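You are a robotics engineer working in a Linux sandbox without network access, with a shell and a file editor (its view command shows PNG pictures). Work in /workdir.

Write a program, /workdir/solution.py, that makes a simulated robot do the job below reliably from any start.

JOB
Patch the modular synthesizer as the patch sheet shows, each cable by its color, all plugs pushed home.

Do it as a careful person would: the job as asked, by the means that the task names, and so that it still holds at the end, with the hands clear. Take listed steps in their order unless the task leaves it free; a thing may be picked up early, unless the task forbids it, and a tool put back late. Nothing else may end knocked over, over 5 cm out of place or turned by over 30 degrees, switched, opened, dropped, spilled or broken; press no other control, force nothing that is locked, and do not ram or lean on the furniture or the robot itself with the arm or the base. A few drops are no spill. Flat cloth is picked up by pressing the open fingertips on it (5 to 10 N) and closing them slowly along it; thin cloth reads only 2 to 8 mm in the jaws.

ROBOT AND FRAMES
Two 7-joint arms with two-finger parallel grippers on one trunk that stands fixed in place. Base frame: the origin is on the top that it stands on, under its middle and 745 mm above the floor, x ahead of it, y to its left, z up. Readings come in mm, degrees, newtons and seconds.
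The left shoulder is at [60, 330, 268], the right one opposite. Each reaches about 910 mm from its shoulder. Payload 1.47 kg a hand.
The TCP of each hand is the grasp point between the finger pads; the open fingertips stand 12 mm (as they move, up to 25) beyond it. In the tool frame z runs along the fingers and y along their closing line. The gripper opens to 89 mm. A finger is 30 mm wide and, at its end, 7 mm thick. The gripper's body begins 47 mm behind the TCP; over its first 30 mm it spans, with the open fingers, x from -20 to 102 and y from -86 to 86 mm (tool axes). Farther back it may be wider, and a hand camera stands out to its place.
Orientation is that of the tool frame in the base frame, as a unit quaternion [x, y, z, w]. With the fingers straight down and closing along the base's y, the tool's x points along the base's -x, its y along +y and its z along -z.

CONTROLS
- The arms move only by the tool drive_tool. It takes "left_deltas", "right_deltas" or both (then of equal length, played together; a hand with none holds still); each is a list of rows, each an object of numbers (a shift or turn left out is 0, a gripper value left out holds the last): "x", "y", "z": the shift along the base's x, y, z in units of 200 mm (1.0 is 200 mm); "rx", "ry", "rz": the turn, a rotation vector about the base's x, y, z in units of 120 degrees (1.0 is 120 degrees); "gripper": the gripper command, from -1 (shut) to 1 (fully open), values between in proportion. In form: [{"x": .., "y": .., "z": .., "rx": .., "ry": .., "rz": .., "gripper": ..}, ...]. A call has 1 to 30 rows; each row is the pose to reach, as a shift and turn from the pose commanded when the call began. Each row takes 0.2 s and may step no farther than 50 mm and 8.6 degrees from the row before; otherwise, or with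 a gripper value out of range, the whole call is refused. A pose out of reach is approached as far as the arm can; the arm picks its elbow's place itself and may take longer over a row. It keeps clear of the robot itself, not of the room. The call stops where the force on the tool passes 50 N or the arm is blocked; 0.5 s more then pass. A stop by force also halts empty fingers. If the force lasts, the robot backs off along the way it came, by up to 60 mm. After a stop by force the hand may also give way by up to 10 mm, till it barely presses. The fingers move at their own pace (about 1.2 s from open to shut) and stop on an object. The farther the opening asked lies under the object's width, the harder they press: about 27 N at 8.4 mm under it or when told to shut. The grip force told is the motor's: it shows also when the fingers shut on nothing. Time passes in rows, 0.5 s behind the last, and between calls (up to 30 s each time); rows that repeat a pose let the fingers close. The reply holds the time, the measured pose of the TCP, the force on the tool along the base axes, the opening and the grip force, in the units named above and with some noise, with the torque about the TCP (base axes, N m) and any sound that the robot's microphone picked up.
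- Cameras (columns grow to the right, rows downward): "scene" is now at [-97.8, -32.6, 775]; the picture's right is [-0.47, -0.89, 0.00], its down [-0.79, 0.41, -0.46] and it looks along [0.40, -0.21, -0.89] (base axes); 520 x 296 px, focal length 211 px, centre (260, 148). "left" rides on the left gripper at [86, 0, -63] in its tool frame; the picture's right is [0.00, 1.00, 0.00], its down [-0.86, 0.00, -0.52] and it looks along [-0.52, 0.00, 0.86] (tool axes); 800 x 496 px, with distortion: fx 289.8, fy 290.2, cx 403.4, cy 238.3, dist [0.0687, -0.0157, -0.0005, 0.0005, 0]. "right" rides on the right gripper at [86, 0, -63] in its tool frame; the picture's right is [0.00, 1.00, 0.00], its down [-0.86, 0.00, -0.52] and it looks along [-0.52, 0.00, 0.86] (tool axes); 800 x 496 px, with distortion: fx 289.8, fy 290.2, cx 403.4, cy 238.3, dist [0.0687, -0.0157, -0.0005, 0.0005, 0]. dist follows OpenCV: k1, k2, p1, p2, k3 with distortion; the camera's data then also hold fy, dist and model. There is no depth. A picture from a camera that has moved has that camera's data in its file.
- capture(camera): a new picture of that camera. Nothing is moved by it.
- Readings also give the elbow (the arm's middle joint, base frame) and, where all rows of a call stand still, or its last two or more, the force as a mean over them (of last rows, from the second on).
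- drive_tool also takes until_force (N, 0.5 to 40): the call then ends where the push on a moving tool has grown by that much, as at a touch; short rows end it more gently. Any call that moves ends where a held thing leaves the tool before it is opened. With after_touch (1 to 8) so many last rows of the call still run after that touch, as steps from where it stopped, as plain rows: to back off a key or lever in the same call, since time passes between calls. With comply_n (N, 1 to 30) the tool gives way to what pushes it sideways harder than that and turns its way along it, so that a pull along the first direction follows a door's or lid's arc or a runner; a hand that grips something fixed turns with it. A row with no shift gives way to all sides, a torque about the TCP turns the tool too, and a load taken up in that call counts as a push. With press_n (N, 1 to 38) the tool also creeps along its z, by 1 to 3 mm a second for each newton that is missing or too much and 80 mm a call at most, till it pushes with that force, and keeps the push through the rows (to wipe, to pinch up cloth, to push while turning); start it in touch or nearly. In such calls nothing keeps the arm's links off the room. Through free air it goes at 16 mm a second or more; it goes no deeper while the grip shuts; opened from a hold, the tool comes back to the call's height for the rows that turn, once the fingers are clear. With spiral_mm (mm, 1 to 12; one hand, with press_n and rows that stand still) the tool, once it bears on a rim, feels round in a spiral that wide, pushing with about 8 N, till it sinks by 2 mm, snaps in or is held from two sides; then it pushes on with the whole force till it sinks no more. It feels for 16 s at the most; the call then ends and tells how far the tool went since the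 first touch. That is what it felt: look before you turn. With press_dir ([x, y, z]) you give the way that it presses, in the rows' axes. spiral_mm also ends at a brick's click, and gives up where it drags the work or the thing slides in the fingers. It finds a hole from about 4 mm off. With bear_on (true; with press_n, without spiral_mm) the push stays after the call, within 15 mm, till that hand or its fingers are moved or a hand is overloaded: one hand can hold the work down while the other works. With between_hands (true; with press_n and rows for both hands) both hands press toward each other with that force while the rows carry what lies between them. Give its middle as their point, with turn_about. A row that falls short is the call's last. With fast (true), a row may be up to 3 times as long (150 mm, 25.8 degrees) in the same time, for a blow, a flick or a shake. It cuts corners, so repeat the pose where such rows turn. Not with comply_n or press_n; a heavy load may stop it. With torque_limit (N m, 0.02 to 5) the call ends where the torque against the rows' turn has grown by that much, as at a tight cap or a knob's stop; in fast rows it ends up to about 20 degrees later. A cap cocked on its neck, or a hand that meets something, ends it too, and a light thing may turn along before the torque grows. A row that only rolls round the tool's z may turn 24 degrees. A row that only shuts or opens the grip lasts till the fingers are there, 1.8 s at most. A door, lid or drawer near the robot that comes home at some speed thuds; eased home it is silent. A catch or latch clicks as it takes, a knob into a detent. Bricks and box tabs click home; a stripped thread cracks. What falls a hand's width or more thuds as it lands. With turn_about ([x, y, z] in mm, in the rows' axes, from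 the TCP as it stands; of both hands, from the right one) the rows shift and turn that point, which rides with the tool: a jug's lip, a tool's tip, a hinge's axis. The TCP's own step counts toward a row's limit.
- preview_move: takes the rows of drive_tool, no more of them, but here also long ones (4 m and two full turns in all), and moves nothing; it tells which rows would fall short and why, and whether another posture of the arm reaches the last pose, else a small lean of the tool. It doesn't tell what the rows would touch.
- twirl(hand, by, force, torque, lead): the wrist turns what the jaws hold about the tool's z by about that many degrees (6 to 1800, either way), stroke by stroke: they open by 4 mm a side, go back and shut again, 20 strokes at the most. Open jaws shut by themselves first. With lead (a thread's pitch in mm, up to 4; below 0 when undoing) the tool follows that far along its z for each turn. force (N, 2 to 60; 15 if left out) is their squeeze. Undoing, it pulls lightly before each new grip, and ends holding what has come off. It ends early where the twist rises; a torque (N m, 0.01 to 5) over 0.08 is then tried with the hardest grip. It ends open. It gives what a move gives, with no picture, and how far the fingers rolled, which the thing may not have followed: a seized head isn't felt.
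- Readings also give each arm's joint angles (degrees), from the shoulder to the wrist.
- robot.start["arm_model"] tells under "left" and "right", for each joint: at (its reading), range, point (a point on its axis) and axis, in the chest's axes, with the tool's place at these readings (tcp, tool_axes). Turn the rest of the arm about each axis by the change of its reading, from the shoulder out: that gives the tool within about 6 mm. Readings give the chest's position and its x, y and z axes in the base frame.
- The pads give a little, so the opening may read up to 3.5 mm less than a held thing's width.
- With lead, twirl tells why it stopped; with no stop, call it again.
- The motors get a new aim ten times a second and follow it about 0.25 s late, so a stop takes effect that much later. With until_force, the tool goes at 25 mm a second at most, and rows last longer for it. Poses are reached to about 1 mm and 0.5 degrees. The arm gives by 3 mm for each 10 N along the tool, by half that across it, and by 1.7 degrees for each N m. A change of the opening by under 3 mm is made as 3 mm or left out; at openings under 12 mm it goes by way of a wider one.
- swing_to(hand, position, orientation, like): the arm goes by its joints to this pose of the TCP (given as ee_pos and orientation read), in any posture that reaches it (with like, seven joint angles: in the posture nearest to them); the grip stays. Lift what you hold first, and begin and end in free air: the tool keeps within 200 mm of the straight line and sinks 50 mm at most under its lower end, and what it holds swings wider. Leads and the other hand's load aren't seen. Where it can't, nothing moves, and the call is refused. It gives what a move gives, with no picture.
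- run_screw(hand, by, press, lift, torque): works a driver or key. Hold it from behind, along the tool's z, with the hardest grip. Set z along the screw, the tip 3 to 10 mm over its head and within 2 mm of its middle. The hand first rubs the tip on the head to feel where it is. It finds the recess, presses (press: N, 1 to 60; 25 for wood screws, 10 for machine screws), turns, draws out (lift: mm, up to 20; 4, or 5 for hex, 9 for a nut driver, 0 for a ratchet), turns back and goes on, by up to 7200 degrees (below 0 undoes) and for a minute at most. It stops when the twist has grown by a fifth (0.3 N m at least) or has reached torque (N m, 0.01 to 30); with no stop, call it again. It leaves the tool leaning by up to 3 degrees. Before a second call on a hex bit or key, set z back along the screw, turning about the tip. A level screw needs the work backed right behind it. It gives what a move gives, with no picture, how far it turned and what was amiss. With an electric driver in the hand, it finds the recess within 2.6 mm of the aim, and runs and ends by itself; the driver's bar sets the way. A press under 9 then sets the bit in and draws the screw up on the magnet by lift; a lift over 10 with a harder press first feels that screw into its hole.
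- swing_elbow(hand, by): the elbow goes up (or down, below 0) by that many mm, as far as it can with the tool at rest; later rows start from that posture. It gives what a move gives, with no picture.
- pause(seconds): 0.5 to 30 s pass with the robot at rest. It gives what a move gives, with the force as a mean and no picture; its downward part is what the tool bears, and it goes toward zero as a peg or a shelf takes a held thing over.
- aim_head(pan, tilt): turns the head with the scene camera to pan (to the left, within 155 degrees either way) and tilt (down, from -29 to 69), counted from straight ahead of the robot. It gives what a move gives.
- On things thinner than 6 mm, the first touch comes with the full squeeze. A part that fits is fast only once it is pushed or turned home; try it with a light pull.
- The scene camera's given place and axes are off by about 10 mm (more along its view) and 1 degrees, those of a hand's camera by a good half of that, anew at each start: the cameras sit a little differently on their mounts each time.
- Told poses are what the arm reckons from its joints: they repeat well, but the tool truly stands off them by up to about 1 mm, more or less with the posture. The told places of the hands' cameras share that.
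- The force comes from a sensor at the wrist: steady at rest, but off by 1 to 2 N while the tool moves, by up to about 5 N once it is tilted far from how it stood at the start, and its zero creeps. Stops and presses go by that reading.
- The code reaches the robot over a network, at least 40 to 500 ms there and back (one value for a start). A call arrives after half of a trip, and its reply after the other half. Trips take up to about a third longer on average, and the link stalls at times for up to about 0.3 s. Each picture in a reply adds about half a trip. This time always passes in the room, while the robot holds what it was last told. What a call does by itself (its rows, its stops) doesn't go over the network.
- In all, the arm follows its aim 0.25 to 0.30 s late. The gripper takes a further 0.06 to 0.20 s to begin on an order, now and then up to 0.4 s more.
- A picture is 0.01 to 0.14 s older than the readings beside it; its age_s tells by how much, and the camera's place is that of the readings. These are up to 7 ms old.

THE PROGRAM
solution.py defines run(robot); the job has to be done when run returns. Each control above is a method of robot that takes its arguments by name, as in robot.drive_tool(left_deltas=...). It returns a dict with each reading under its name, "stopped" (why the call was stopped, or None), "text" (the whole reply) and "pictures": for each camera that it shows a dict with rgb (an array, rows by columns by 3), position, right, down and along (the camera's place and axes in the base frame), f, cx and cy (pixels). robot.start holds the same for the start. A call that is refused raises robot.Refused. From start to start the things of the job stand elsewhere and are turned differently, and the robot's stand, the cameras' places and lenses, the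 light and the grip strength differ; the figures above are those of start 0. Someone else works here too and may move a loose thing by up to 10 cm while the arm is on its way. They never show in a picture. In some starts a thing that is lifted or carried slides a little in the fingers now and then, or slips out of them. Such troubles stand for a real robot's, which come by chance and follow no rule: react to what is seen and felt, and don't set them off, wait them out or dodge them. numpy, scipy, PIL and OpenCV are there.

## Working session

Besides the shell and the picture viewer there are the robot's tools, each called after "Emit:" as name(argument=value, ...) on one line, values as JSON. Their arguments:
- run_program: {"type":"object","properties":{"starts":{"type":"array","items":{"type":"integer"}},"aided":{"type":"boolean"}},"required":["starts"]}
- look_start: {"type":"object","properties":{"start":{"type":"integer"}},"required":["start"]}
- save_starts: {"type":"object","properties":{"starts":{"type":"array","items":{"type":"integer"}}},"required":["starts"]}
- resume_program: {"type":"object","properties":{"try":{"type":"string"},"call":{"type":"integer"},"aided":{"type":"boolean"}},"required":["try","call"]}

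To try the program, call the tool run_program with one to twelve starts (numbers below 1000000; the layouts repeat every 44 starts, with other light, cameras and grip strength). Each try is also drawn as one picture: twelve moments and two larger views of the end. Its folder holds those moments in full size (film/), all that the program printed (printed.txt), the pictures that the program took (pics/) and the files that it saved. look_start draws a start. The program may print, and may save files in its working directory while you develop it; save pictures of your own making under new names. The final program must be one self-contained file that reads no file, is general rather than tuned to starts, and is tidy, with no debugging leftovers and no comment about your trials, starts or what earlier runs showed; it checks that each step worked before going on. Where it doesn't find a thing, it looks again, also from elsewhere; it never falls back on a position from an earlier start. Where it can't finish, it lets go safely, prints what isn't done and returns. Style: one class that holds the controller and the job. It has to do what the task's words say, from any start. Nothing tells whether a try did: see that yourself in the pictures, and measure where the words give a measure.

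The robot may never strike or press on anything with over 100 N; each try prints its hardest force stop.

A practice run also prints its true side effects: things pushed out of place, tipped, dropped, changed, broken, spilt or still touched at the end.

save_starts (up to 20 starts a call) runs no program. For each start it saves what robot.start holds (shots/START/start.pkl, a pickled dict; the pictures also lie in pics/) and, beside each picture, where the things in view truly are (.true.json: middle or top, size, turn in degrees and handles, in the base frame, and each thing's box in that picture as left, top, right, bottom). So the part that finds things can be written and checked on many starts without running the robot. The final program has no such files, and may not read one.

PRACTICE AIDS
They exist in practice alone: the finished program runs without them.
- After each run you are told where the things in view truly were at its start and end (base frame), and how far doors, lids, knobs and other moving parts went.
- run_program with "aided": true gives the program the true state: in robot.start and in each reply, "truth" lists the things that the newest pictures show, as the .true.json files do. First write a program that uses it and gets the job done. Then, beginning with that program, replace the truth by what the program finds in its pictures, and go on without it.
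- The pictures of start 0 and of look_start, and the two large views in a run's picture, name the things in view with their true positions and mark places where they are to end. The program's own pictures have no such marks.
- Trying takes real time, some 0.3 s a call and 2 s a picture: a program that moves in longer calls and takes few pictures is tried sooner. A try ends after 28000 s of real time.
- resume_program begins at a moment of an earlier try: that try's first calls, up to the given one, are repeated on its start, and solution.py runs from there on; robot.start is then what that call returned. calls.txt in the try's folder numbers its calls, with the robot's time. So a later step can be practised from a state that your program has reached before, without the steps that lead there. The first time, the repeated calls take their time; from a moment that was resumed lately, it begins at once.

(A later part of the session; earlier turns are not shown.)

```bash
cd /workdir && sed -n 520,1020p dev/core.py
```

```text
            if stopped or miss > (tolerance if leg[-1] is poses[-1] else 6):
                raise RuntimeError(f"the {hand} hand didn't get there ({stopped or 'out of reach'})")

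    def feel(self, goal, force, stride=2.0):
        """Go toward the pose till something is touched; tell whether it was."""
        rows = self.rows(self.path([goal], stride, 7.5))
        return bool(self.drive(rows[:30], until_force=force)["stopped"])

    def nudge(self, shift):
        return self.drive(self.rows([self.pose() + [*shift, 0, 0, 0]]))

    def grip(self, opening, hand="right"):
        self.drive([{"gripper": 2 * opening / FULL_OPENING - 1}], hand)

    def reachable(self, *goals):
        reply = self.robot.preview_move(right_deltas=self.rows(self.path(goals, 400, 60)))
        return "fall short" not in reply["text"]

    def wound(self, pose):
        """The pose with its yaw in the wrist's range; None if the arm can hardly take it."""
        wrist = pose[:3] - WRIST_BACK * tool_axes(pose)[:, 2] - self.shoulder
        twist = wrap(pose[3] - bearing(wrist))
        folded = np.hypot(np.hypot(*wrist[:2]) - WRIST_ASIDE, wrist[2]) < WRIST_NEAREST
        if folded or abs(twist) > 172:
            return None
        return make_pose(pose[:3], bearing(wrist) + twist, pose[4])

    def route(self, goal):
        """Poses that lead up, over the synthesizer with the hand upright, and down to the goal."""
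        here = self.pose()
        above_here, above_goal = (make_pose([*pose[:2], max(pose[2], TRAVEL_Z)], *pose[3:5])
                                  for pose in (here, goal))
        if abs(goal[3] - here[3]) < 50 and abs(goal[4] - here[4]) < 50:
            return [above_here, above_goal, goal]
        upright = []
        for pose, share in ((here, 0.3), (goal, 0.7)):
            x, y = here[:2] + share * (goal[:2] - here[:2])
            upright.append(make_pose([max(x, self.shoulder[0] + 205), y, max(goal[2], 230)], pose[3], 0))
        return [above_here, *upright, above_goal, goal]

    def travel(self, goal, **options):
        self.move(*self.route(goal), **options)

    def raise_elbow(self):
        with suppress(self.robot.Refused):
            self.reading = self.robot.swing_elbow(hand="right", by=300)

    def unwind(self):
        """Bring the arm back to its plain posture, if it can, once the upper arm has turned far round.

        That is done high up and with the upper arm upright, where the hand strays least.
        """
        if abs(self.reading["right_joint angles"][2]) < 80:
            return
        pose = self.pose()
        heading = bearing(pose[:3] - self.shoulder)
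        above, out = (make_pose([*point[:2], SWING_Z], pose[3], 0)
                      for point in (pose, self.shoulder + UPRIGHT_REACH * turn(heading)[:, 0]))
        self.move(above, out, tolerance=30)
        self.raise_elbow()
        joints = self.reading["right_joint angles"]
        if abs(joints[1]) < 25:
            with suppress(self.robot.Refused):
                self.reading = self.robot.swing_to(
                    hand="right", position=self.reading["right_ee_pos"],
                    orientation=self.reading["right_orientation"],
                    like=[heading, 0, 0, joints[3], 0, joints[5], heading - pose[3]])
        self.move(above, pose, tolerance=15)

    # ---- the cameras

    def look(self, hand="right"):
        picture = self.robot.capture(camera=hand)["pictures"][hand]
        axes = np.column_stack([picture["right"], picture["down"], picture["along"]])
        view = SimpleNamespace(
            rgb=picture["rgb"].astype(np.float32), white=self.white[hand], stains={},
            told=(np.array(picture["position"], float), Rotation.from_matrix(axes).as_matrix()),
            focal=np.array([picture["f"], picture.get("fy", picture["f"])]),
            centre=np.array([picture["cx"], picture["cy"]]), dist=picture.get("dist", np.zeros(5)))
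        self.place_camera(view, self.mount[hand])
        view.hidden = self.finger_mask(view, hand)
        return view

    @staticmethod
    def place_camera(view, mount):
        place, axes = view.told
        view.place = place + axes @ mount[:3]
        view.axes = axes @ Rotation.from_rotvec(mount[3:], degrees=True).as_matrix()

    def finger_mask(self, view, hand):
        pose, opening = self.pose(hand), self.reading[hand + "_opening"]
        inner, end = opening / 2 + 0.5, PAD_END + 1 - 12 * (opening / FULL_OPENING) ** 2
        outline = np.array([(x, inner + aside, z) for x in (-PAD_HALF_WIDTH, PAD_HALF_WIDTH)
                            for aside, z in ((0, end), (10, end), (0, -45), (55, -45))])
        mask = np.zeros(view.rgb.shape[:2], np.uint8)
        for side in (1, -1):
            corners = project(view, pose[:3] + (outline * [1, side, 1]) @ tool_axes(pose).T)
            cv2.fillConvexPoly(mask, cv2.convexHull(np.round(corners).astype(np.int32)), 1)
        return mask > 0

    # ---- finding things

    def read_sheet(self):
        """Read the patch from the sheet's diagram, till two views of it agree."""
        self.move(make_pose([*self.pose("left")[:2], 380], -180, 0), hand="left")
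        readings = []
        for x, y, tilt in ((300, -130, 25), (320, -220, 25), (330, -40, 25), (270, -200, 15),
                           (260, 20, 15), (350, -150, 32)):
            self.move(make_pose([x, y, 380], -180, tilt), hand="left", tolerance=40)
            patch = self.read_diagram(self.look("left"))
            if patch and patch in readings:
                self.patch = patch
                break
            readings.append(patch)
        self.move(make_pose([330, 400, 400], -100, 0), hand="left", tolerance=40)
        if not self.patch:
            raise RuntimeError("the patch sheet can't be read")

    def read_diagram(self, view):
        layouts = []
        for yaw in range(-24, 25, 6):
            frame = plane(SHEET_AREA, yaw, SHEET_LEAN - 90)
            marks = find_dots(view, frame, lattice(140, 460, 1.0))
            layouts.append(match_layout(view, frame, marks, 0.3, 400))
        if not any(layouts):
            return None
        layout = max(filter(None, layouts), key=lambda layout: layout.score)
        view.white = colour_cast(view, layout)
        spots = [layout.found.get(k, layout.gain * jack + layout.shift) for k, jack in enumerate(JACKS)]
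        discs = on_plane(layout.frame, np.array(spots)[:, None] + lattice(3, 3, 1.5).ravel())
        dots = sample(view, np.where(view.hidden[..., None], np.nan, balanced(view)), discs).mean(1)
        patch = {}
        for jack, (hue, saturation, _) in enumerate(cv2.cvtColor(dots[None], cv2.COLOR_RGB2HSV)[0]):
            if saturation > 0.3:
                patch.setdefault(max(COLOURS, key=lambda colour: hue_margin(hue, colour)), []).append(jack)
        if not np.isfinite(dots).all() or any(len(jacks) != 2 for jacks in patch.values()):
            return None
        middle = view.place + (on_plane(layout.frame, layout.shift) - view.place) / abs(layout.gain)
        self.sheet = plane(middle, layout.frame.yaw)
        return patch

    def sight_panel(self, view):
        """The panel's layout in the view; once known, it is sought less than two modules away."""
        frame, within = (self.panel, 112) if self.panel else (plane(PANEL_AREA), 400)
        return match_layout(view, frame, find_rings(view, frame, lattice(190, 210 + within / 2, 0.5)),
                            0.15, within)

    def calibrate(self):
        """Find the panel and, from its jacks seen from three sides, how the camera sits."""
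        self.panel = None
        for x, y, yaw in ((275, -400, -90), (300, -300, 0), (280, -520, -90), (300, -150, 0)):
            self.travel(make_pose([x, y, 230], yaw, 0))
            view = self.look()
            layout = self.sight_panel(view)
            if layout and len(layout.found) >= 8:
                break
        else:
            raise RuntimeError("the synthesizer isn't found")
        self.panel = plane(on_plane(layout.frame, layout.shift), np.angle(layout.gain, True))
        self.white["right"] = view.white = colour_cast(view, layout)
        sightings = [(view, layout)]
        for spot, z, yaw, tilt in ((25 - 60j, 135, -85, 0), (20, 130, 0, 30), (40, 150, 0, 5),
                                   (25 + 60j, 135, 85, 0)):
            point = [max(on_plane(self.panel, spot)[0], 285), on_plane(self.panel, spot)[1], z]
            self.move(make_pose(point, yaw, tilt), tolerance=20)
            view = self.look()
            sightings.append((view, self.sight_panel(view)))
        sightings = [(view, list(layout.found),
                      project(view, on_plane(layout.frame, list(layout.found.values()))))
                     for view, layout in sightings if layout and len(layout.found) >= 6]

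        def misfit(guess):
            errors = [guess[4:7] / 7, guess[7:] / 0.6, [(guess[2] - PANEL_Z) / 0.4]]
            for view, jacks, pixels in sightings:
                self.place_camera(view, guess[4:])
                seen = project(view, on_plane(plane(guess[:3], guess[3]), JACKS[jacks]))
                errors.append((seen - pixels).ravel() / 0.5)
            return np.concatenate(errors)

        fit = least_squares(misfit, [*self.panel.origin, self.panel.yaw, *np.zeros(6)], loss="soft_l1")
        if len(sightings) < 3 or np.median(abs(fit.fun)) > 2.5:
            raise RuntimeError("the views of the synthesizer disagree")
        self.panel, self.mount["right"] = plane(fit.x[:3], fit.x[3]), fit.x[4:]

    def track_panel(self, view):
        """Follow the synthesizer, should it have been moved; tell whether it was."""
        layout = self.sight_panel(view)
        if not layout or len(layout.found) < 5 or layout.score < 11:
            return False
        marks = on_plane(layout.frame, list(layout.found.values()))
        moved = np.median(abs(in_plane(self.panel, marks) - JACKS[list(layout.found)])) > 4
        if moved:
            self.panel = plane(on_plane(self.panel, layout.shift),
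                               self.panel.yaw + np.angle(layout.gain, True))
        return moved

    def review(self, views, colour, jack):
        """End the step if the views show the plug to have come out of the jack, or to have stayed in it."""
        frame = plane(on_plane(self.panel, JACKS[jack]), self.panel.yaw)
        barrel = frame.origin + np.arange(10, 26, 2)[None, :, None] * UP
        shares = np.array([sample(view, stain(view, colour), barrel).mean() for view in views])
        shares = shares[np.isfinite(shares)]
        if len(shares) < 2:
            return
        if jack in self.plugged and shares.max() < 0.15:
            if any((abs(find_rings(view, frame, lattice(14, 14, 0.5))) < 3).any() for view in views):
                self.note_empty(jack)
                raise RuntimeError(f"the {colour} plug has come out of {JACK_NAMES[jack]}")
        elif jack not in self.plugged and shares.min() > 0.5:
            plug = self.fit_standing(views, colour, jack)
            if plug.views >= 2 and plug.quality > 0.75:
                self.plugged[jack] = colour
                raise RuntimeError(f"a {colour} plug has stayed in {JACK_NAMES[jack]}")

    def fit_standing(self, views, colour, jack):
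        return fit_plug(views, colour, on_plane(self.panel, JACKS[jack], 2.0), -UP, [5, 2, 0.3, 1, 1],
                        upward=self.panel.axes[:, 0])

    def note_empty(self, jack):
        del self.plugged[jack]
        self.snapped.discard(jack)
        self.home.discard(jack)

    def vantage(self, aside, z, out=0.0):
        x, y, _ = on_plane(self.panel, 40 + 1j * aside)
        return make_pose([max(x, 280) + out, y, z], 0, 0)

    def look_from(self, poses):
        """Views from the poses, beginning at the nearer end, with the fingers out of the way."""
        if abs(poses[-1][1] - self.pose()[1]) < abs(poses[0][1] - self.pose()[1]):
            poses = poses[::-1]
        views = []
        for pose in poses:
            self.travel(pose, tolerance=15)
            if self.reading["right_opening"] < FULL_OPENING - 10:
                self.grip(FULL_OPENING)
            self.unwind()
            views.append(self.look())
        self.track_panel(min(views, key=lambda view: abs(view.place[1] - self.panel.origin[1])))
        for colour, jacks in self.patch.items():
            for jack in jacks:
                self.review(views, colour, jack)
        return views

    def overview(self):
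        """Look over the whole board and note roughly where along it each colour lies."""
        views = self.look_from([self.vantage(aside, 270) for aside in (-250, 0, 270)])
        spots = lattice(130, 520, 3.0) + 30
        points = on_plane(plane([*self.panel.origin[:2], 25], self.panel.yaw), spots)
        for colour in self.patch:
            thin = [cv2.morphologyEx(np.nan_to_num(sample(view, stain(view, colour), points)),
                                     cv2.MORPH_TOPHAT, np.ones((7, 7))) > 0.5 for view in views]
            along = np.convolve(np.sum(thin, (0, 1)), np.hanning(41), "same")
            self.last_seen[colour] = spots[0, along.argmax()].imag
        return views

    def find_plugs(self, colour, search):
        """Yield the colour's loose plugs, place by place, first where it was last seen."""
        first = self.last_seen[colour]
        others = sorted(range(-330, 421, 150), key=lambda aside: abs(aside - first))
        for aside in [first] + others[:search]:
            aside = np.clip(aside, -370, 370)
            middle = self.vantage(aside, 200, -35 if abs(aside) > 200 else 45)
            views = self.look_from([self.vantage(aside - 65, 185), middle, self.vantage(aside + 65, 185)])
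            yield self.pick_out(views, colour)

    def pick_out(self, views, colour):
        """The loose plugs of the colour that the views show; best first."""
        def in_line(middle, other):
            return any(np.linalg.norm(np.cross(unit(other - view.place), middle - other)) < 7
                       for view in views)

        taken = [on_plane(self.panel, JACKS[jack], height) for jack, other in self.plugged.items()
                 for height in (8, 18, 28) if other == colour]
        fits, tried = [], []
        for front, axis in plug_guesses(views, colour, self.pose()[:3]):
            if len(tried) < 10 and all(np.linalg.norm(front - other) > 8 for other in tried):
                tried.append(front)
                plug = fit_plug(views, colour, front, axis, [10, 10, 15, 20, 25])
                fits.append(plug)
                if plug.quality > 0.6:
                    fits.append(fit_plug(views, colour, *reversed_ends(plug), [10, 10, 15, 20, 25]))
        plugs = []
        for plug in sorted(fits, key=lambda plug: -plug.quality - 0.05 * plug.views):
            middle = barrel_middle(plug)
            known = any(in_line(middle, other) or np.linalg.norm(middle - other) < 12 for other in taken)
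            if plug.views >= 2 and plug.quality > 0.75 and not known:
                plugs.append(settle(views, plug))
                taken += [plug.front - back * plug.axis for back in (4, 13, 22, 31)]
        return plugs[:2]

    def cables_at_foot(self):
        """Per colour, the points of its cable in front of the right arm's foot, by four of five views."""
        x, y, _ = self.shoulder
        views = self.look_from([make_pose([x + 180, y + 60 * np.sign(yaw), 220], yaw, 0)
                                for yaw in range(-90, 91, 45)])
        spots = lattice(80, 150, 2.0).ravel()
        points = np.array([on_plane(plane([x + 110, y, z]), spots) for z in range(20, 170, 2)])
        in_air = points[..., 2] > self.ground(points, 6, [])
        return {colour: points[in_air & (sum(sample(view, stain(view, colour), points) > 0.3
                                             for view in views) >= 4)] for colour in self.patch}

    # ---- planning

    def ground(self, points, margin, standing):
        """The height of what is under the points, grown by the margin, with plugs in those jacks."""
        spots = in_plane(self.panel, points)
        x, y = spots.real, abs(spots.imag)
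        case = (x > CASE_FRONT - margin) & (x < CASE_BACK + margin) & (y < CASE_SIDE + margin)
        height = np.where(case, np.where(y > PANEL_SIDE - margin, CHEEK_Z, PANEL_Z), BOARD_Z)
        height[abs(spots[..., None] - KNOBS).min(-1) < 11 + margin] = KNOB_Z + 2
        for jack in standing:
            gap = abs(spots - JACKS[jack]) - margin
            height[gap < RADIUS] = PANEL_Z + UNSEATED + BARREL
            height[gap < 3] = PANEL_Z + UNSEATED + BARREL + BOOT + 4
        height[np.hypot(points[..., 0] - 20, points[..., 1]) < 85 + margin] = np.inf
        spots = in_plane(self.sheet, points)
        slope = self.sheet.origin[2] + (spots.real + 25) / np.tan(np.radians(SHEET_LEAN))
        return np.maximum(height, np.where(abs(spots.imag) < 240, np.minimum(slope, 290), 0))

    def is_clear(self, pose, margin, floor, standing):
        """Whether the hand fits there; its fingertips may touch what lies below the floor."""
        points = pose[:3] + self.shell @ tool_axes(pose).T
        ground = self.ground(points, margin, standing)
        return ((points[:, 2] > ground) | (ground < floor)).all()

    def grasp_pose(self, plug, grasp, also=()):
        """The pose in which the pads reach round the plug; None if the hand can't get there."""
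        plug = swung(plug, grasp.skew)
        tilt = grasp.lean - 90 + pitch(plug)
        across = turn(bearing(plug.axis), pitch(plug))[:, 2]
        point = plug.front - grasp.back * plug.axis + (pad_reach(90 - grasp.lean) - 8) * across
        point[2] = max(point[2], underside(plug) + pad_reach(tilt))
        pose = self.wound(make_pose(point, bearing(plug.axis) + 180 * grasp.flip,
                                    -tilt if grasp.flip else tilt))
        if pose is None or tilt < -64:
            return None
        floor = max(underside(plug), BOARD_Z) + grasp.spare
        return pose if self.is_clear(pose, 3, floor, [*self.plugged, *also]) else None

    def choose(self, plugs, grasps):
        """A plug and a grasp for it that the arm can make and that hasn't failed twice."""
        def misses(plug):
            return sum(np.linalg.norm(plug.front - front) < 12 for front in self.missed)

        for allowed in (0, 1):
            for grasp in grasps:
                for plug in plugs:
                    pose = self.grasp_pose(plug, grasp) if misses(plug) == allowed else None
                    if pose is not None and self.reachable(*self.route(pose)):
                        return plug, grasp
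        return None

    def lying(self, station):
        """The plug as it comes to lie at the station: the cable draws it round toward the jack."""
        shift, way = drawn_round(station.way, np.sign(station.span), station.floor)
        middle = np.array([*on_plane(self.panel, station.tip + shift)[:2], station.floor + RADIUS])
        axis = -turn(self.panel.yaw + np.angle(way, True))[:, 0]
        return SimpleNamespace(front=middle + BARREL / 2 * axis, axis=axis)

    def stations(self, views, colour, jacks):
        """Places for the cable's loose plug while the other is in one of the jacks; best first.

        The plug's tip is set down at a spot, and the cable is laid from there in a U that
        starts out in the given way and spans the distance to the jack.
        """
        def room_at(free, shift, way):
            room = np.minimum(cv2.distanceTransform(free.astype(np.uint8), cv2.DIST_L2, 5), 99) * step
            places = (shift + np.array([-22, 0, 22, 45]) * way) / step
            return np.min([np.roll(room, (-round(place.real), -round(place.imag)), (0, 1))
                           for place in places], 0)[::3, ::2].ravel()

        step = 3.0
        spots = lattice(150, 450, step) + 30
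        tips = spots[::3, ::2].ravel()
        on_board = ((spots.real > BOARD_FRONT) & (spots.real < BOARD_BACK)
                    & (spots.imag > BOARD_RIGHT) & (spots.imag < BOARD_LEFT))
        colours = [vividness(view, colour) for view in views]
        options = []
        for floor in (BOARD_Z, PANEL_Z):
            points = on_plane(plane([*self.panel.origin[:2], floor + 2], self.panel.yaw), spots)
            level = (self.ground(points, 0, [*self.plugged, *jacks]) == floor) & on_board
            clutter = np.fmin.reduce([sample(view, image, points) for view, image in zip(views, colours)])
            for way, side in product((1 + 0j, -1 + 0j), (1, -1)):
                to_edge = room_at(level, *drawn_round(way, side, floor))
                to_clutter = room_at(~(level & (clutter > 0.5)), *drawn_round(way, side, floor))
                for jack in jacks:
                    reach = (JACKS[jack] - tips) / way
                    cost = (2 * np.maximum(26 - to_edge, 0) + 2.5 * np.maximum(50 - to_clutter, 0)
                            + 0.6 * np.maximum(abs(side * reach.imag - 145) - 20, 0)
                            + 0.4 * np.maximum(abs(reach.real - 45) - 35, 0) + 30 * (way.real < 0)
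                            + sum(0.7 * np.maximum(30 - abs(tips - poor), 0) for poor in self.poor_stations))
                    good = (to_edge > 12) & (abs(side * reach.imag - 170) < 70)
                    options += [SimpleNamespace(tip=tips[k], way=way, span=reach[k].imag, floor=floor,
                                                jack=jack, cost=cost[k]) for k in np.flatnonzero(good)]
        return sorted(options, key=lambda station: station.cost)

    def laying_poses(self, station, offset):
        """The hand's way while it lays the cable, whose lower tip hangs at that offset."""
        touch = station.floor - offset[2]
        legs = ((0, HANG_Z), (0, touch + 25), (0, touch), (140, touch - 155),
                (140 + 1j * (station.span - 45 * np.sign(station.span)), max(station.floor + 145, TRAVEL_Z)))
        return [make_pose([*(on_plane(self.panel, station.tip + leg * station.way) - offset)[:2], z],
                          self.panel.yaw, 0) for leg, z in legs]

    def plan_station(self, views, colour, jacks):
        """The best station at which the plug can be taken even if it comes to lie a little off."""
        def risk(station):
            poses = self.laying_poses(station, np.array([-50, 0, -370]))
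            if not all(self.is_clear(pose, 10, 0, self.plugged) for pose in poses):
                return np.inf
            plug = self.lying(station)
            strays = [swung(plug, yaw) for yaw in (0, 0, 12, -12, 24, -24)]
            strays += [SimpleNamespace(front=plug.front + [x, y, 0], axis=plug.axis)
                       for x, y in ((12, 0), (-12, 0), (0, 14), (0, -14), (0, 26), (0, -26))]
            ranks = [next((rank for rank, grasp in enumerate(PATCHING_GRASPS)
                           if self.grasp_pose(stray, grasp, [station.jack]) is not None), 30)
                     for stray in strays]
            return 0.7 * sum(ranks)

        best, tried = SimpleNamespace(tip=None, cost=300), []
        for station in self.stations(views, colour, jacks):
            if station.cost > best.cost or len(tried) > 150:
                break
            if all(abs(station.tip - other.tip) > 10 or station.jack != other.jack for other in tried):
                tried.append(station)
                station.cost += risk(station)
                best = min(best, station, key=lambda option: option.cost)
        return best

    def bringing(self, point, pose):
        """The pose shifted so that a point between the pads, not the TCP, comes to its place.

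        The middle between the pads is taken to be where the camera has shown the held pins.
        """
        shift = tool_axes(pose) @ (point + np.array([0, np.median(self.off_centre or 0), 0]))
        return pose - [*shift, 0, 0, 0]

    def upright_pose(self, point, yaw):
        """The pose that holds the plug upright with its barrel's front at the point."""
        tilt = np.degrees(np.arctan2(self.held.axis[0], self.held.axis[2]))
        return self.bringing(self.held.front, make_pose(point, yaw, tilt))

    def clear_pose(self, jack, pose_at, lead=0.0):
        """Of the poses for working at the jack, given by their yaw, one clear of the other plugs.

        The hand comes in from its camera's side over the lead. After a balk it comes another way.
        """
        others = set(self.plugged) - {jack}
        clear = []
        for margin, yaw in product((5, 2, -2), self.panel.yaw + np.array([0, 15, -15, 30, -30, 45, -45])):
            pose = pose_at(yaw)
            if yaw not in clear and self.wound(pose) is not None and all(
                    self.is_clear(drawn_back(pose, way), margin, PANEL_Z + 1, others)
                    for way in {0, lead / 2, lead}):
                clear.append(yaw)
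        return pose_at(clear[self.balks[jack] % len(clear)] if clear else self.panel.yaw)

    # ---- handling

    def take(self, plug, grasp):
        """Look at the plug from close by, lower the fingertips round it and shut them."""
        self.missed.append(plug.front)
        self.rests.pop(plug.colour, None)
        self.grip(PLUG_OPENING + 13)
        self.travel(raised(self.grasp_pose(plug, grasp), 35))
        view = self.look()
        seen, reversal = (fit_plug([view], plug.colour, *ends, [6, 6, 0.03, 10, 0.1])
                          for ends in ((plug.front, plug.axis), reversed_ends(plug)))
        if seen.quality < max(0.6, reversal.quality):
            raise RuntimeError(f"the {plug.colour} plug isn't as it seemed")
        if self.grasp_pose(seen, grasp) is None and np.linalg.norm(seen.front - plug.front) < 2:
            seen = plug
        pose = self.grasp_pose(seen, grasp)
        if pose is None:
            raise RuntimeError(f"the {plug.colour} plug has moved out of reach")
        seen = swung(seen, grasp.skew)
        self.grip(PLUG_OPENING + abs(grasp.skew) / 3)
        self.move(raised(pose, 22), raised(pose, 11))
        if self.feel(raised(pose, -4), 3.0, stride=1.5):
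            surplus = self.pose()[2] - pad_reach(pose[4]) - underside(seen)
            if self.pose()[2] - pose[2] > grasp.spare + 0.5:
                raise RuntimeError(f"something lies beside the {plug.colour} plug")
            if abs(surplus) < 2.5:
                seen.front[2] += surplus
            self.nudge(0.7 * UP)
        self.grip(0)
        self.note_held(plug.colour, seen.front, seen.axis)
        self.move(raised(self.pose(), 30), stride=10)
        self.check_hold()
        self.missed.pop()

    def note_held(self, colour, front, axis):
        """Note the plug that the fingers have just shut on, in the tool frame."""
        pose = self.pose()
        front, axis = (np.array([front - pose[:3], axis]) @ tool_axes(pose)) * [1, 0, 1]
        self.held = SimpleNamespace(colour=colour, front=front, axis=unit(axis), as_taken=(front, unit(axis)))
        self.check_hold()

    def check_hold(self):
        if not 8 < self.reading["right_opening"] < 11.5:
```

```bash
cd /workdir && sed -n 1020,1500p dev/core.py
```

```text
        if not 8 < self.reading["right_opening"] < 11.5:
            raise RuntimeError(f"the {self.held.colour} plug isn't in the fingers")

    def see_held(self, views, after_miss):
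        """Note how the views, of which the last is the hand's present one, show the plug to be held.

        A lean counts only if the plug, once turned by it, agrees with the views.
        """
        def seen(front, axis):
            for _ in range(2):
                ahead, aside, lean = see_pin(views, pose[:3] + axes @ front, axes @ axis, self.off_centre)
                front = front + ahead * axis
            return front, aside, lean

        held, pose = self.held, self.pose()
        axes = tool_axes(pose)
        front, aside, lean = seen(*held.as_taken)
        held.front, held.axis = front, held.as_taken[1]
        if lean is not None and abs(lean) > 4.5:
            axis = turn(0, lean) @ held.axis
            front, _, lean = seen(front + 19 * (axis - held.axis), axis)
            if lean is not None and abs(lean) < 6:
                held.front, held.axis = front, axis
        unsure = lean is None or abs(lean) >= 6
        if (after_miss and unsure) or not 0 < held.axis[0] < np.sin(np.radians(56)):
            raise RuntimeError(f"the {held.colour} plug may have turned in the fingers")
        self.off_centre.append(aside)

    def hanging_tip(self):
        """Where the tip of the cable's other plug hangs, from the TCP of the upright hand."""
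        axes = tool_axes(make_pose([0, 0, 0], self.panel.yaw, 0))
        leaving = -axes @ self.held.axis
        drop = CABLE + PIN + BARREL + BOOT - 10 - 0.32 * np.degrees(np.arcsin(leaving[2]))
        side = -np.sign(self.held.axis[0]) * axes[:, 0]
        return axes @ boot_end(self.held) + 30 * side - drop * UP

    def lay_out(self, other_end, station):
        """Lift the cable till it hangs free and lay its other plug down at the station."""
        here = self.pose()
        top = make_pose([max(other_end[0], 230), other_end[1], HANG_Z], here[3], 0)
        self.move(make_pose([*here[:2], TRAVEL_Z], *here[3:5]), top, tolerance=40, until_force=7)
        self.raise_elbow()
        self.check_hold()
        over, near, *poses = self.laying_poses(station, self.hanging_tip())
        self.move(over, stride=25, tolerance=40)
        self.check_hold()
        self.note_laid(station)
        self.move(near, stride=12, tolerance=15)
        self.move(*poses, stride=14, tolerance=15)
        self.rests[self.held.colour] = poses[-1]
        self.check_hold()

    def note_laid(self, station):
        self.last_seen[self.held.colour] = in_plane(self.panel, self.lying(station).front).imag
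        self.poor_stations.append(station.tip)

    def carry(self, jack, other_jack):
        """Bring the cable's second plug to its jack, leaving the slack away from the other jacks."""
        here = self.pose()
        ends = JACKS[[jack, other_jack]]
        between = 1j * ends.imag.mean()
        in_front = ends.real.min() < 0
        near = on_plane(self.panel, ends[1])[:2]
        pull = (near - here[:2]) * max(1 - 190 / np.linalg.norm(near - here[:2]), 0)
        x, y, _ = on_plane(self.panel, between + (0 if in_front else 80))
        turning = [max(x, self.shoulder[0] + 205), y, 250]
        self.move(make_pose([*here[:2], max(here[2], 125)], *here[3:5]),
                  make_pose([*(here[:2] + pull), TRAVEL_Z], *here[3:5]),
                  make_pose(turning, here[3], 0), until_force=7, tolerance=15)
        if in_front:
            slack = ((between - 70, 215, 30), (1j * ends[0].imag - 70, 165, 30))
        else:
            slack = ((between + 130, 190, 10), (ends[0] + 85, 165, 18))
        poses = [make_pose([*on_plane(self.panel, spot)[:2], z], self.panel.yaw, tilt)
                 for spot, z, tilt in slack]
        self.move(make_pose(turning, self.panel.yaw, 0), *poses, stride=20, tolerance=15)
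        self.check_hold()

    def let_go(self):
        self.grip(PLUG_OPENING)
        self.held = None
        pose = self.pose()
        self.move(pose + [*(-25 * tool_axes(pose)[:, 2] + 30 * UP), 0, 0, 0], stride=15, tolerance=10)

    def put_down(self):
        """Lower the held plug till it or the fingers touch something, and let go of it."""
        for _ in range(4):
            pose = self.pose()
            if self.feel(raised(pose, max(-150, pad_reach(pose[4]) - pose[2])), 3.0, stride=5):
                self.nudge(UP)
                break
        self.let_go()

    def aim(self, view, jack):
        """Where the view shows the jack to be, going by its empty neighbours too.

        Work on the plugs may make the synthesizer slide a little, which is followed here.
        """
        frame = plane(on_plane(self.panel, JACKS[jack]), self.panel.yaw)
        marks = find_rings(view, frame, lattice(62, 112, 0.25)) + JACKS[jack]
        offsets = [(abs(spot - JACKS[jack]), mark - spot) for k, spot in enumerate(JACKS) for mark in marks
                   if abs(mark - spot) < 6 and k not in self.plugged]
        if not offsets:
            return frame.origin
        weights = [1 / (distance + 8) ** 2 for distance, _ in offsets]
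        offset = np.average([offset for _, offset in offsets], weights=weights)
        if abs(offset) > 1.3:
            self.panel = plane(on_plane(self.panel, offset), self.panel.yaw)
        return on_plane(frame, offset)

    def cover(self, views, point):
        """The spots round the jack on which all views show a cable."""
        spots = lattice(14, 14, 1.0)
        points = on_plane(plane(point, self.panel.yaw), spots, 2.0)
        shown = np.fmin.reduce([sample(view, vividness(view), points) for view in views])
        return spots[(shown > 0.5) & (abs(spots) < 14)]

    def rake(self, jack, point, yaw, spots):
        """Sweep a cable that lies on the spots away from the jack with the pin, each time another way."""
        def pose_at(spot):
            return self.upright_pose(on_plane(frame, spot, PIN + 1), yaw)

        def has_room(spots):
            return ((self.ground(on_plane(frame, spots), 6, self.plugged) <= PANEL_Z).all()
                    and all(self.is_clear(pose_at(spot), 1, PANEL_Z + 1, self.plugged) for spot in spots))

        frame = plane(point, self.panel.yaw)
        way = np.sqrt(-np.sum((spots - spots.mean()) ** 2) + 1e-6)
        way *= (np.sign((spots.mean() / way).real) or 1) / abs(way) * (-1) ** (self.rakes[jack] // 2)
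        swerves = np.exp(1j * np.radians([0, 25, -25, 50, -50, 70, -70, 90, -90]) * (-1) ** self.rakes[jack])
        self.rakes[jack] += 1
        bend = 11 * way
        ends = [bend + length * way * swerve for length in (36, 24, 12) for swerve in swerves]
        end = next((end for end in ends if has_room(np.linspace(bend, end, 7)[1:])), 14 * way)
        start = pose_at(spots.mean() - 9 * way)
        self.move(raised(start, 15), raised(start, 5), stride=10)
        self.feel(raised(start, -4), 2.5, stride=1.5)
        lift = self.pose()[2] + 1.2 - start[2]
        self.nudge(1.2 * UP)
        if not self.feel(raised(pose_at(bend), lift), 3.0):
            self.feel(raised(pose_at(end), lift), 3.0)
        self.move(raised(self.pose(), 22), stride=10)

    def sight_jack(self, jack, after_miss):
        """Bring the held plug over the jack and clear that; give the pose that would seat the plug."""
        def over(point):
            return self.clear_pose(jack, lambda yaw: self.upright_pose(point + UNSEATED * UP, yaw))[3]

        for sweep in range(5):
            point = on_plane(self.panel, JACKS[jack])
            yaw = over(point)
            aside = np.copysign(20, self.pose()[1] - point[1]) * turn(yaw)[:, 1]
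            views = []
            for share, height, tilt in ((1, 55, 18), (0.5, 45, 12), (-0.4, 34, 24), (0, 24, 30)):
                pose = self.upright_pose(point + (PIN + height) * UP + share * aside, yaw)
                self.move(make_pose(pose[:3], yaw, tilt), stride=15, tolerance=8)
                views.append(self.look())
            self.check_hold()
            if self.track_panel(views[0]):
                self.move(raised(self.pose(), 40))
                continue
            self.see_held(views, after_miss)
            point = self.aim(views[-1], jack)
            spots = self.cover(views, point)
            if (abs(spots) < 5.5).sum() <= 6 or sweep == 4:
                return self.upright_pose(point, over(point))
            self.rake(jack, point, over(point), spots)
        raise RuntimeError("the synthesizer doesn't stay in place")

    def set_pin(self, jack, seated, offset):
        """Lower the pin that far off the jack and feel round for it; tell whether it is in.

        A pin that is in resists being moved sideways even when it no longer presses down.
        """
        def depth():
            self.note_snap(jack)
            return seated[2] + PIN - self.pose()[2]

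        seated = drawn_back(seated, offset)
        self.move(raised(seated, PIN + 10), raised(seated, PIN + 4), stride=10)
        unloaded = self.force()[2]
        if not self.feel(raised(seated, -4), 5.0, stride=1.2):
            return False
        if -2.5 < depth() < 4.5:
            self.drive([{}] * 3, press_n=7, press_dir=[0, 0, -1], spiral_mm=3.5)
        if not 4.5 <= depth() < PIN + 4:
            return False
        self.nudge(0.3 * max(self.force()[2] - unloaded, 0) * UP)
        aside = turn(seated[3])[:, 1]
        forces = []
        for shift in (2, -4, 2):
            self.nudge(shift * aside)
            forces.append(self.force() @ aside)
        return forces[1] - forces[0] > 4.3

    def plug_in(self, jack):
        """Set the held plug's pin into the jack, as far as it goes with a light push.

        The camera sees least well how far the tip is from it, so the search goes that way.
        """
        for misses, offset in enumerate((0, -3, 3, 0)):
            is_in = self.set_pin(jack, self.sight_jack(jack, misses > 0), offset)
            self.check_hold()
            if is_in:
                self.plugged[jack] = self.held.colour
                self.grip(PLUG_OPENING)
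                self.held = None
                return
            self.move(raised(self.pose(), 25), stride=10)
        self.balks[jack] += 1
        raise RuntimeError(f"the pin doesn't find {JACK_NAMES[jack]}")

    def note_snap(self, jack):
        if "snap" in str(self.reading.get("heard")):
            self.snapped.add(jack)

    def pinch(self, jack, height):
        """Shut the fingertips, at that height, on the plug in the jack; give their opening."""
        def pose_at(yaw):
            return self.bringing([0, 0, PAD_END], make_pose(point, yaw, 28))

        point = on_plane(self.panel, JACKS[jack], height)
        lead = 0 if np.linalg.norm(pose_at(self.pose()[3])[:3] - self.pose()[:3]) < 45 else 22
        pose = self.clear_pose(jack, pose_at, lead)
        self.balks[jack] += 1
        if lead:
            self.grip(PLUG_OPENING + 5)
            self.travel(raised(drawn_back(pose, lead), 45))
            self.move(drawn_back(pose, lead), stride=10, until_force=6)
        self.move(pose, stride=6, until_force=6)
        self.balks[jack] -= 1
        self.grip(0)
        if self.reading["right_opening"] < 2:
            self.note_empty(jack)
            self.vain_pushes[jack] += 1
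            raise RuntimeError(f"there is no plug in {JACK_NAMES[jack]}")
        return self.reading["right_opening"]

    def push_home(self, jack):
        """Shut the fingers on the plug's boot and push till it has snapped in and goes no farther.

        The arm gives way sideways under the push, which would jam the pin, so it is steered back.
        """
        boot = BARREL + 5 + (0 if jack in self.snapped else UNSEATED)
        unloaded = self.force()
        if self.pinch(jack, boot) > 8.6:
            self.grip(PLUG_OPENING)
            self.pinch(jack, boot + 5)
        self.vain_pushes[jack] += 1
        start, sliding, enough = self.pose(), 0.0, FIRM_PUSH
        middle = start[:2].copy()
        for _ in range(22):
            middle += 0.12 * (self.force() - unloaded)[:2]
            stopped = self.nudge([*(0.8 * (middle - self.pose()[:2])), -2.0])["stopped"]
            sliding = max(sliding, self.force()[2])
            if jack not in self.snapped:
                self.note_snap(jack)
                enough = min(sliding + 10, FIRM_PUSH) if jack in self.snapped else FIRM_PUSH
            if self.force()[2] > enough or stopped or self.pose()[2] < start[2] - 22:
                break
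        self.nudge(self.force()[2] * (0.25 * UP + 0.1 * turn(start[3])[:, 0]))
        self.let_go()
        # A cable may hide the barrel's foot, so a plug that snapped and was pushed again may seem higher.
        if not self.is_seated(jack, 3.5 if jack in self.snapped and self.vain_pushes[jack] > 1 else 1.2):
            raise RuntimeError(f"the plug in {JACK_NAMES[jack]} isn't home")
        self.home.add(jack)
        self.vain_pushes[jack] = 0

    def is_seated(self, jack, allowed):
        """See from the side whether the barrel is that near to the panel; if it is hidden, go by ear."""
        gaps = []
        for aside in (0, 28, -28):
            spot = JACKS[jack] + 25 + 1j * aside
            self.travel(make_pose(on_plane(self.panel, spot, 95), self.panel.yaw, 35))
            view = self.look()
            point = self.aim(view, jack)
            plug = self.fit_standing([view], self.plugged[jack], jack)
            if plug.quality > 0.75:
                gaps.append(plug.front[2] - point[2])
                if gaps[-1] < allowed:
                    return True
        if gaps and min(gaps) > 4:
            self.snapped.discard(jack)
        return not gaps and jack in self.snapped

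    def draw_out(self, jack):
        """Take the plug out of the jack again."""
        self.pinch(jack, 16)
        front = on_plane(self.panel, JACKS[jack], 0 if jack in self.snapped else UNSEATED)
        self.note_held(self.plugged[jack], front, -UP)
        self.move(raised(self.pose(), 30), stride=4, tolerance=8)
        self.check_hold()
        self.note_empty(jack)

    def lift_over(self, colour, cables):
        """Swing the cable's loop over its plugs like a skipping rope, as far as it goes without a pull."""
        def fits(pose):
            x, y, z = ((strands - pose[:3]) @ tool_axes(pose)).T
            under_fingers = (abs(x) < PAD_HALF_WIDTH + 2) & (abs(abs(y) - 19) < 7) & (z < PAD_END + 2)
            return (np.linalg.norm((pose[:3] - self.shoulder)[:2]) > NEAREST_REACH
                    and under_fingers.sum() < 8 and self.wound(pose) is not None
                    and self.is_clear(pose, 4, 0, self.plugged) and self.reachable(*self.route(pose)))

        strands = np.concatenate(list(cables.values()))
        one, other = on_plane(self.panel, JACKS[sorted(self.patch[colour])], BARREL + BOOT)
        back = unit(np.cross(one - other, UP))
        back *= np.sign(back[0])
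        options = [(point, self.bringing([0, 0, 14], make_pose(point, yaw, 30)))
                   for point in sorted(cables[colour][::5], key=lambda point: point @ back)
                   if all(np.linalg.norm(point - missed) > 12 for missed in self.missed)
                   for yaw in (0, 20, -20, 40, -40, 60, -60)]
        point, pose = next(((point, pose) for point, pose in options if fits(pose)), (None, None))
        if pose is None:
            raise RuntimeError(f"the {colour} cable can't be taken")
        self.missed.append(point)
        self.grip(PLUG_OPENING + 11)
        self.travel(pose - [*(55 * tool_axes(pose)[:, 2]), 0, 0, 0])
        self.move(pose, stride=6, tolerance=8, until_force=5)
        self.grip(0)
        if self.reading["right_opening"] < 1.5:
            raise RuntimeError(f"the {colour} cable isn't in the fingers")
        inward = np.array([back, UP]).T @ (np.array([back, UP]) @ (one - point))
        swing = [inward + 0.8 * np.linalg.norm(inward) * (np.sin(angle) * UP - np.cos(angle) * back)
                 for angle in np.radians([45, 90, 120, 145])]
        with suppress(RuntimeError):
            self.move(*(pose + [*shift, 0, 0, 0] for shift in swing), stride=4, until_force=2.5)
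        self.let_go()

    # ---- the job

    def find_station(self, colour, jacks):
        station = self.plan_station(self.overview(), colour, jacks)
        if station.tip is None:
            raise RuntimeError(f"there is no room for the {colour} cable")
        return station

    def first_end(self, colour):
        """Take either plug, lay the other one out, and set the first into its jack."""
        station = self.find_station(colour, self.patch[colour])
        for plugs in self.find_plugs(colour, 6):
            choice = self.choose(plugs, PATCHING_GRASPS) or self.choose(plugs, CARRYING_GRASPS)
            if choice:
                break
        else:
            raise RuntimeError(f"no {colour} plug can be taken")
        plug, grasp = choice
        self.take(plug, grasp)
        self.lay_out(next((other.front for other in plugs if other is not plug), plug.front), station)
        if grasp in PATCHING_GRASPS:
            self.plug_in(station.jack)
            self.let_go()
        else:
            self.put_down()

    def second_end(self, colour, jack, first_jack):
        """Patch the cable's loose plug; if it lies badly, lay it out anew."""
        plugs = next(filter(None, self.find_plugs(colour, 2)), [])
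        if choice := self.choose(plugs, PATCHING_GRASPS):
            self.take(*choice)
            self.poor_stations = []
            self.rests[colour] = self.pose()
            self.carry(jack, first_jack)
            self.plug_in(jack)
            self.push_home(jack)
        elif not self.move_aside(colour, plugs, first_jack):
            station = self.find_station(colour, self.patch[colour])
            self.draw_out(first_jack)
            self.lay_out(plugs[0].front if plugs else self.pose()[:3], station)
            self.plug_in(station.jack)
            self.let_go()

    def move_aside(self, colour, plugs, jack):
        """Carry the loose plug of a cable that is in the jack to a station; tell whether it went."""
        station = self.find_station(colour, [jack])
        goals = {grasp: self.grasp_pose(self.lying(station), grasp) for grasp in CARRYING_GRASPS}
        choice = self.choose(plugs, [grasp for grasp, goal in goals.items() if goal is not None])
        if choice:
            self.take(*choice)
            self.note_laid(station)
            self.travel(raised(goals[choice[1]], 25), until_force=7)
            self.put_down()
        return bool(choice)

    def advance(self, colour):
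        """Take the next step with the cable."""
        first, second = sorted(self.patch[colour],
                               key=lambda jack: (jack not in self.plugged, jack not in self.home))
        if first not in self.plugged:
            self.first_end(colour)
        elif second not in self.plugged:
            self.second_end(colour, second, first)
        else:
            if self.vain_pushes[second] >= 2:
                self.vain_pushes[second] = 0
                self.draw_out(second)
                self.plug_in(second)
            self.push_home(second)

    def free_foot(self):
        """Lift away what hangs against the right arm's foot. That calls for a new look at the plugs."""
        def hangs_there(points):
            return (np.linalg.norm((points - self.shoulder)[:, :2], axis=1) < FOOT_RADIUS + 10).sum() > 10

        lifted = None
        for _ in range(4):
            cables = self.cables_at_foot()
            stray = next((colour for colour, points in cables.items() if hangs_there(points)), None)
            if stray is None:
                break
            self.attempt(self.lift_over, stray, cables)
            lifted = stray
        if lifted:
            raise RuntimeError(f"the {lifted} cable hung against the arm")

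    def inspect(self, allowed):
        """Look at every plug once more, since work on the other cables may have lifted it."""
        for jack in sorted(self.home, key=lambda jack: JACKS[jack].imag):
            if not self.is_seated(jack, allowed):
                self.home.discard(jack)

    def attempt(self, step, *arguments):
        """Take the step; if it goes wrong, say so and free the hand. Tell whether it went well."""
        try:
            step(*arguments)
            return True
        except (RuntimeError, ValueError, self.robot.Refused) as trouble:
            print(f"Setback: {trouble}.")
        for remedy in (self.release, self.rise):
            try:
                remedy()
            except (RuntimeError, self.robot.Refused) as trouble:
                print(f"Setback: {trouble}.")
        return False

    def release(self):
        """Lay a held plug down, if it can be done where that cable's loose end last had room."""
        held, self.held = self.held, None
        if held is not None and 3 < self.reading["right_opening"] < 11.5:
            if held.colour in self.rests:
                with suppress(RuntimeError):
                    self.travel(self.rests.pop(held.colour), until_force=7, tolerance=15)
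            self.put_down()
        self.grip(PLUG_OPENING)

    def rise(self):
        pose = self.pose()
        self.move(make_pose([*pose[:2], max(pose[2], TRAVEL_Z)], *pose[3:5]), tolerance=50)

    def is_done(self, colour):
        return self.home.issuperset(self.patch[colour])

    def run(self):
        if not all(any(self.attempt(step) for _ in range(3)) for step in (self.read_sheet, self.calibrate)):
            print("Not done: no cable is patched.")
            return
        # From the panel's middle outward, and a front jack before plugs stand behind it.
        order = sorted(self.patch, key=lambda colour: min(abs(jack.imag) + jack.real / 2
                                                          for jack in JACKS[self.patch[colour]]))
        for allowed in (2.0, 2.0, 3.5):
            for colour, _ in product(order, range(10)):
                if not self.is_done(colour):
                    self.attempt(self.advance, colour)
            checks = [self.attempt(self.inspect, allowed), self.attempt(self.free_foot),
                      self.attempt(self.overview)]
            if all(checks) and all(map(self.is_done, order)):
                print("All cables are patched and pushed home.")
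                return
        print("Not done: the patch hasn't passed its last check.")
        for colour in order:
            for jack in set(self.patch[colour]) - self.home:
                print(f"Not done: the {colour} cable isn't home in {JACK_NAMES[jack]}.")


def run(robot):
    Patcher(robot).run()
```

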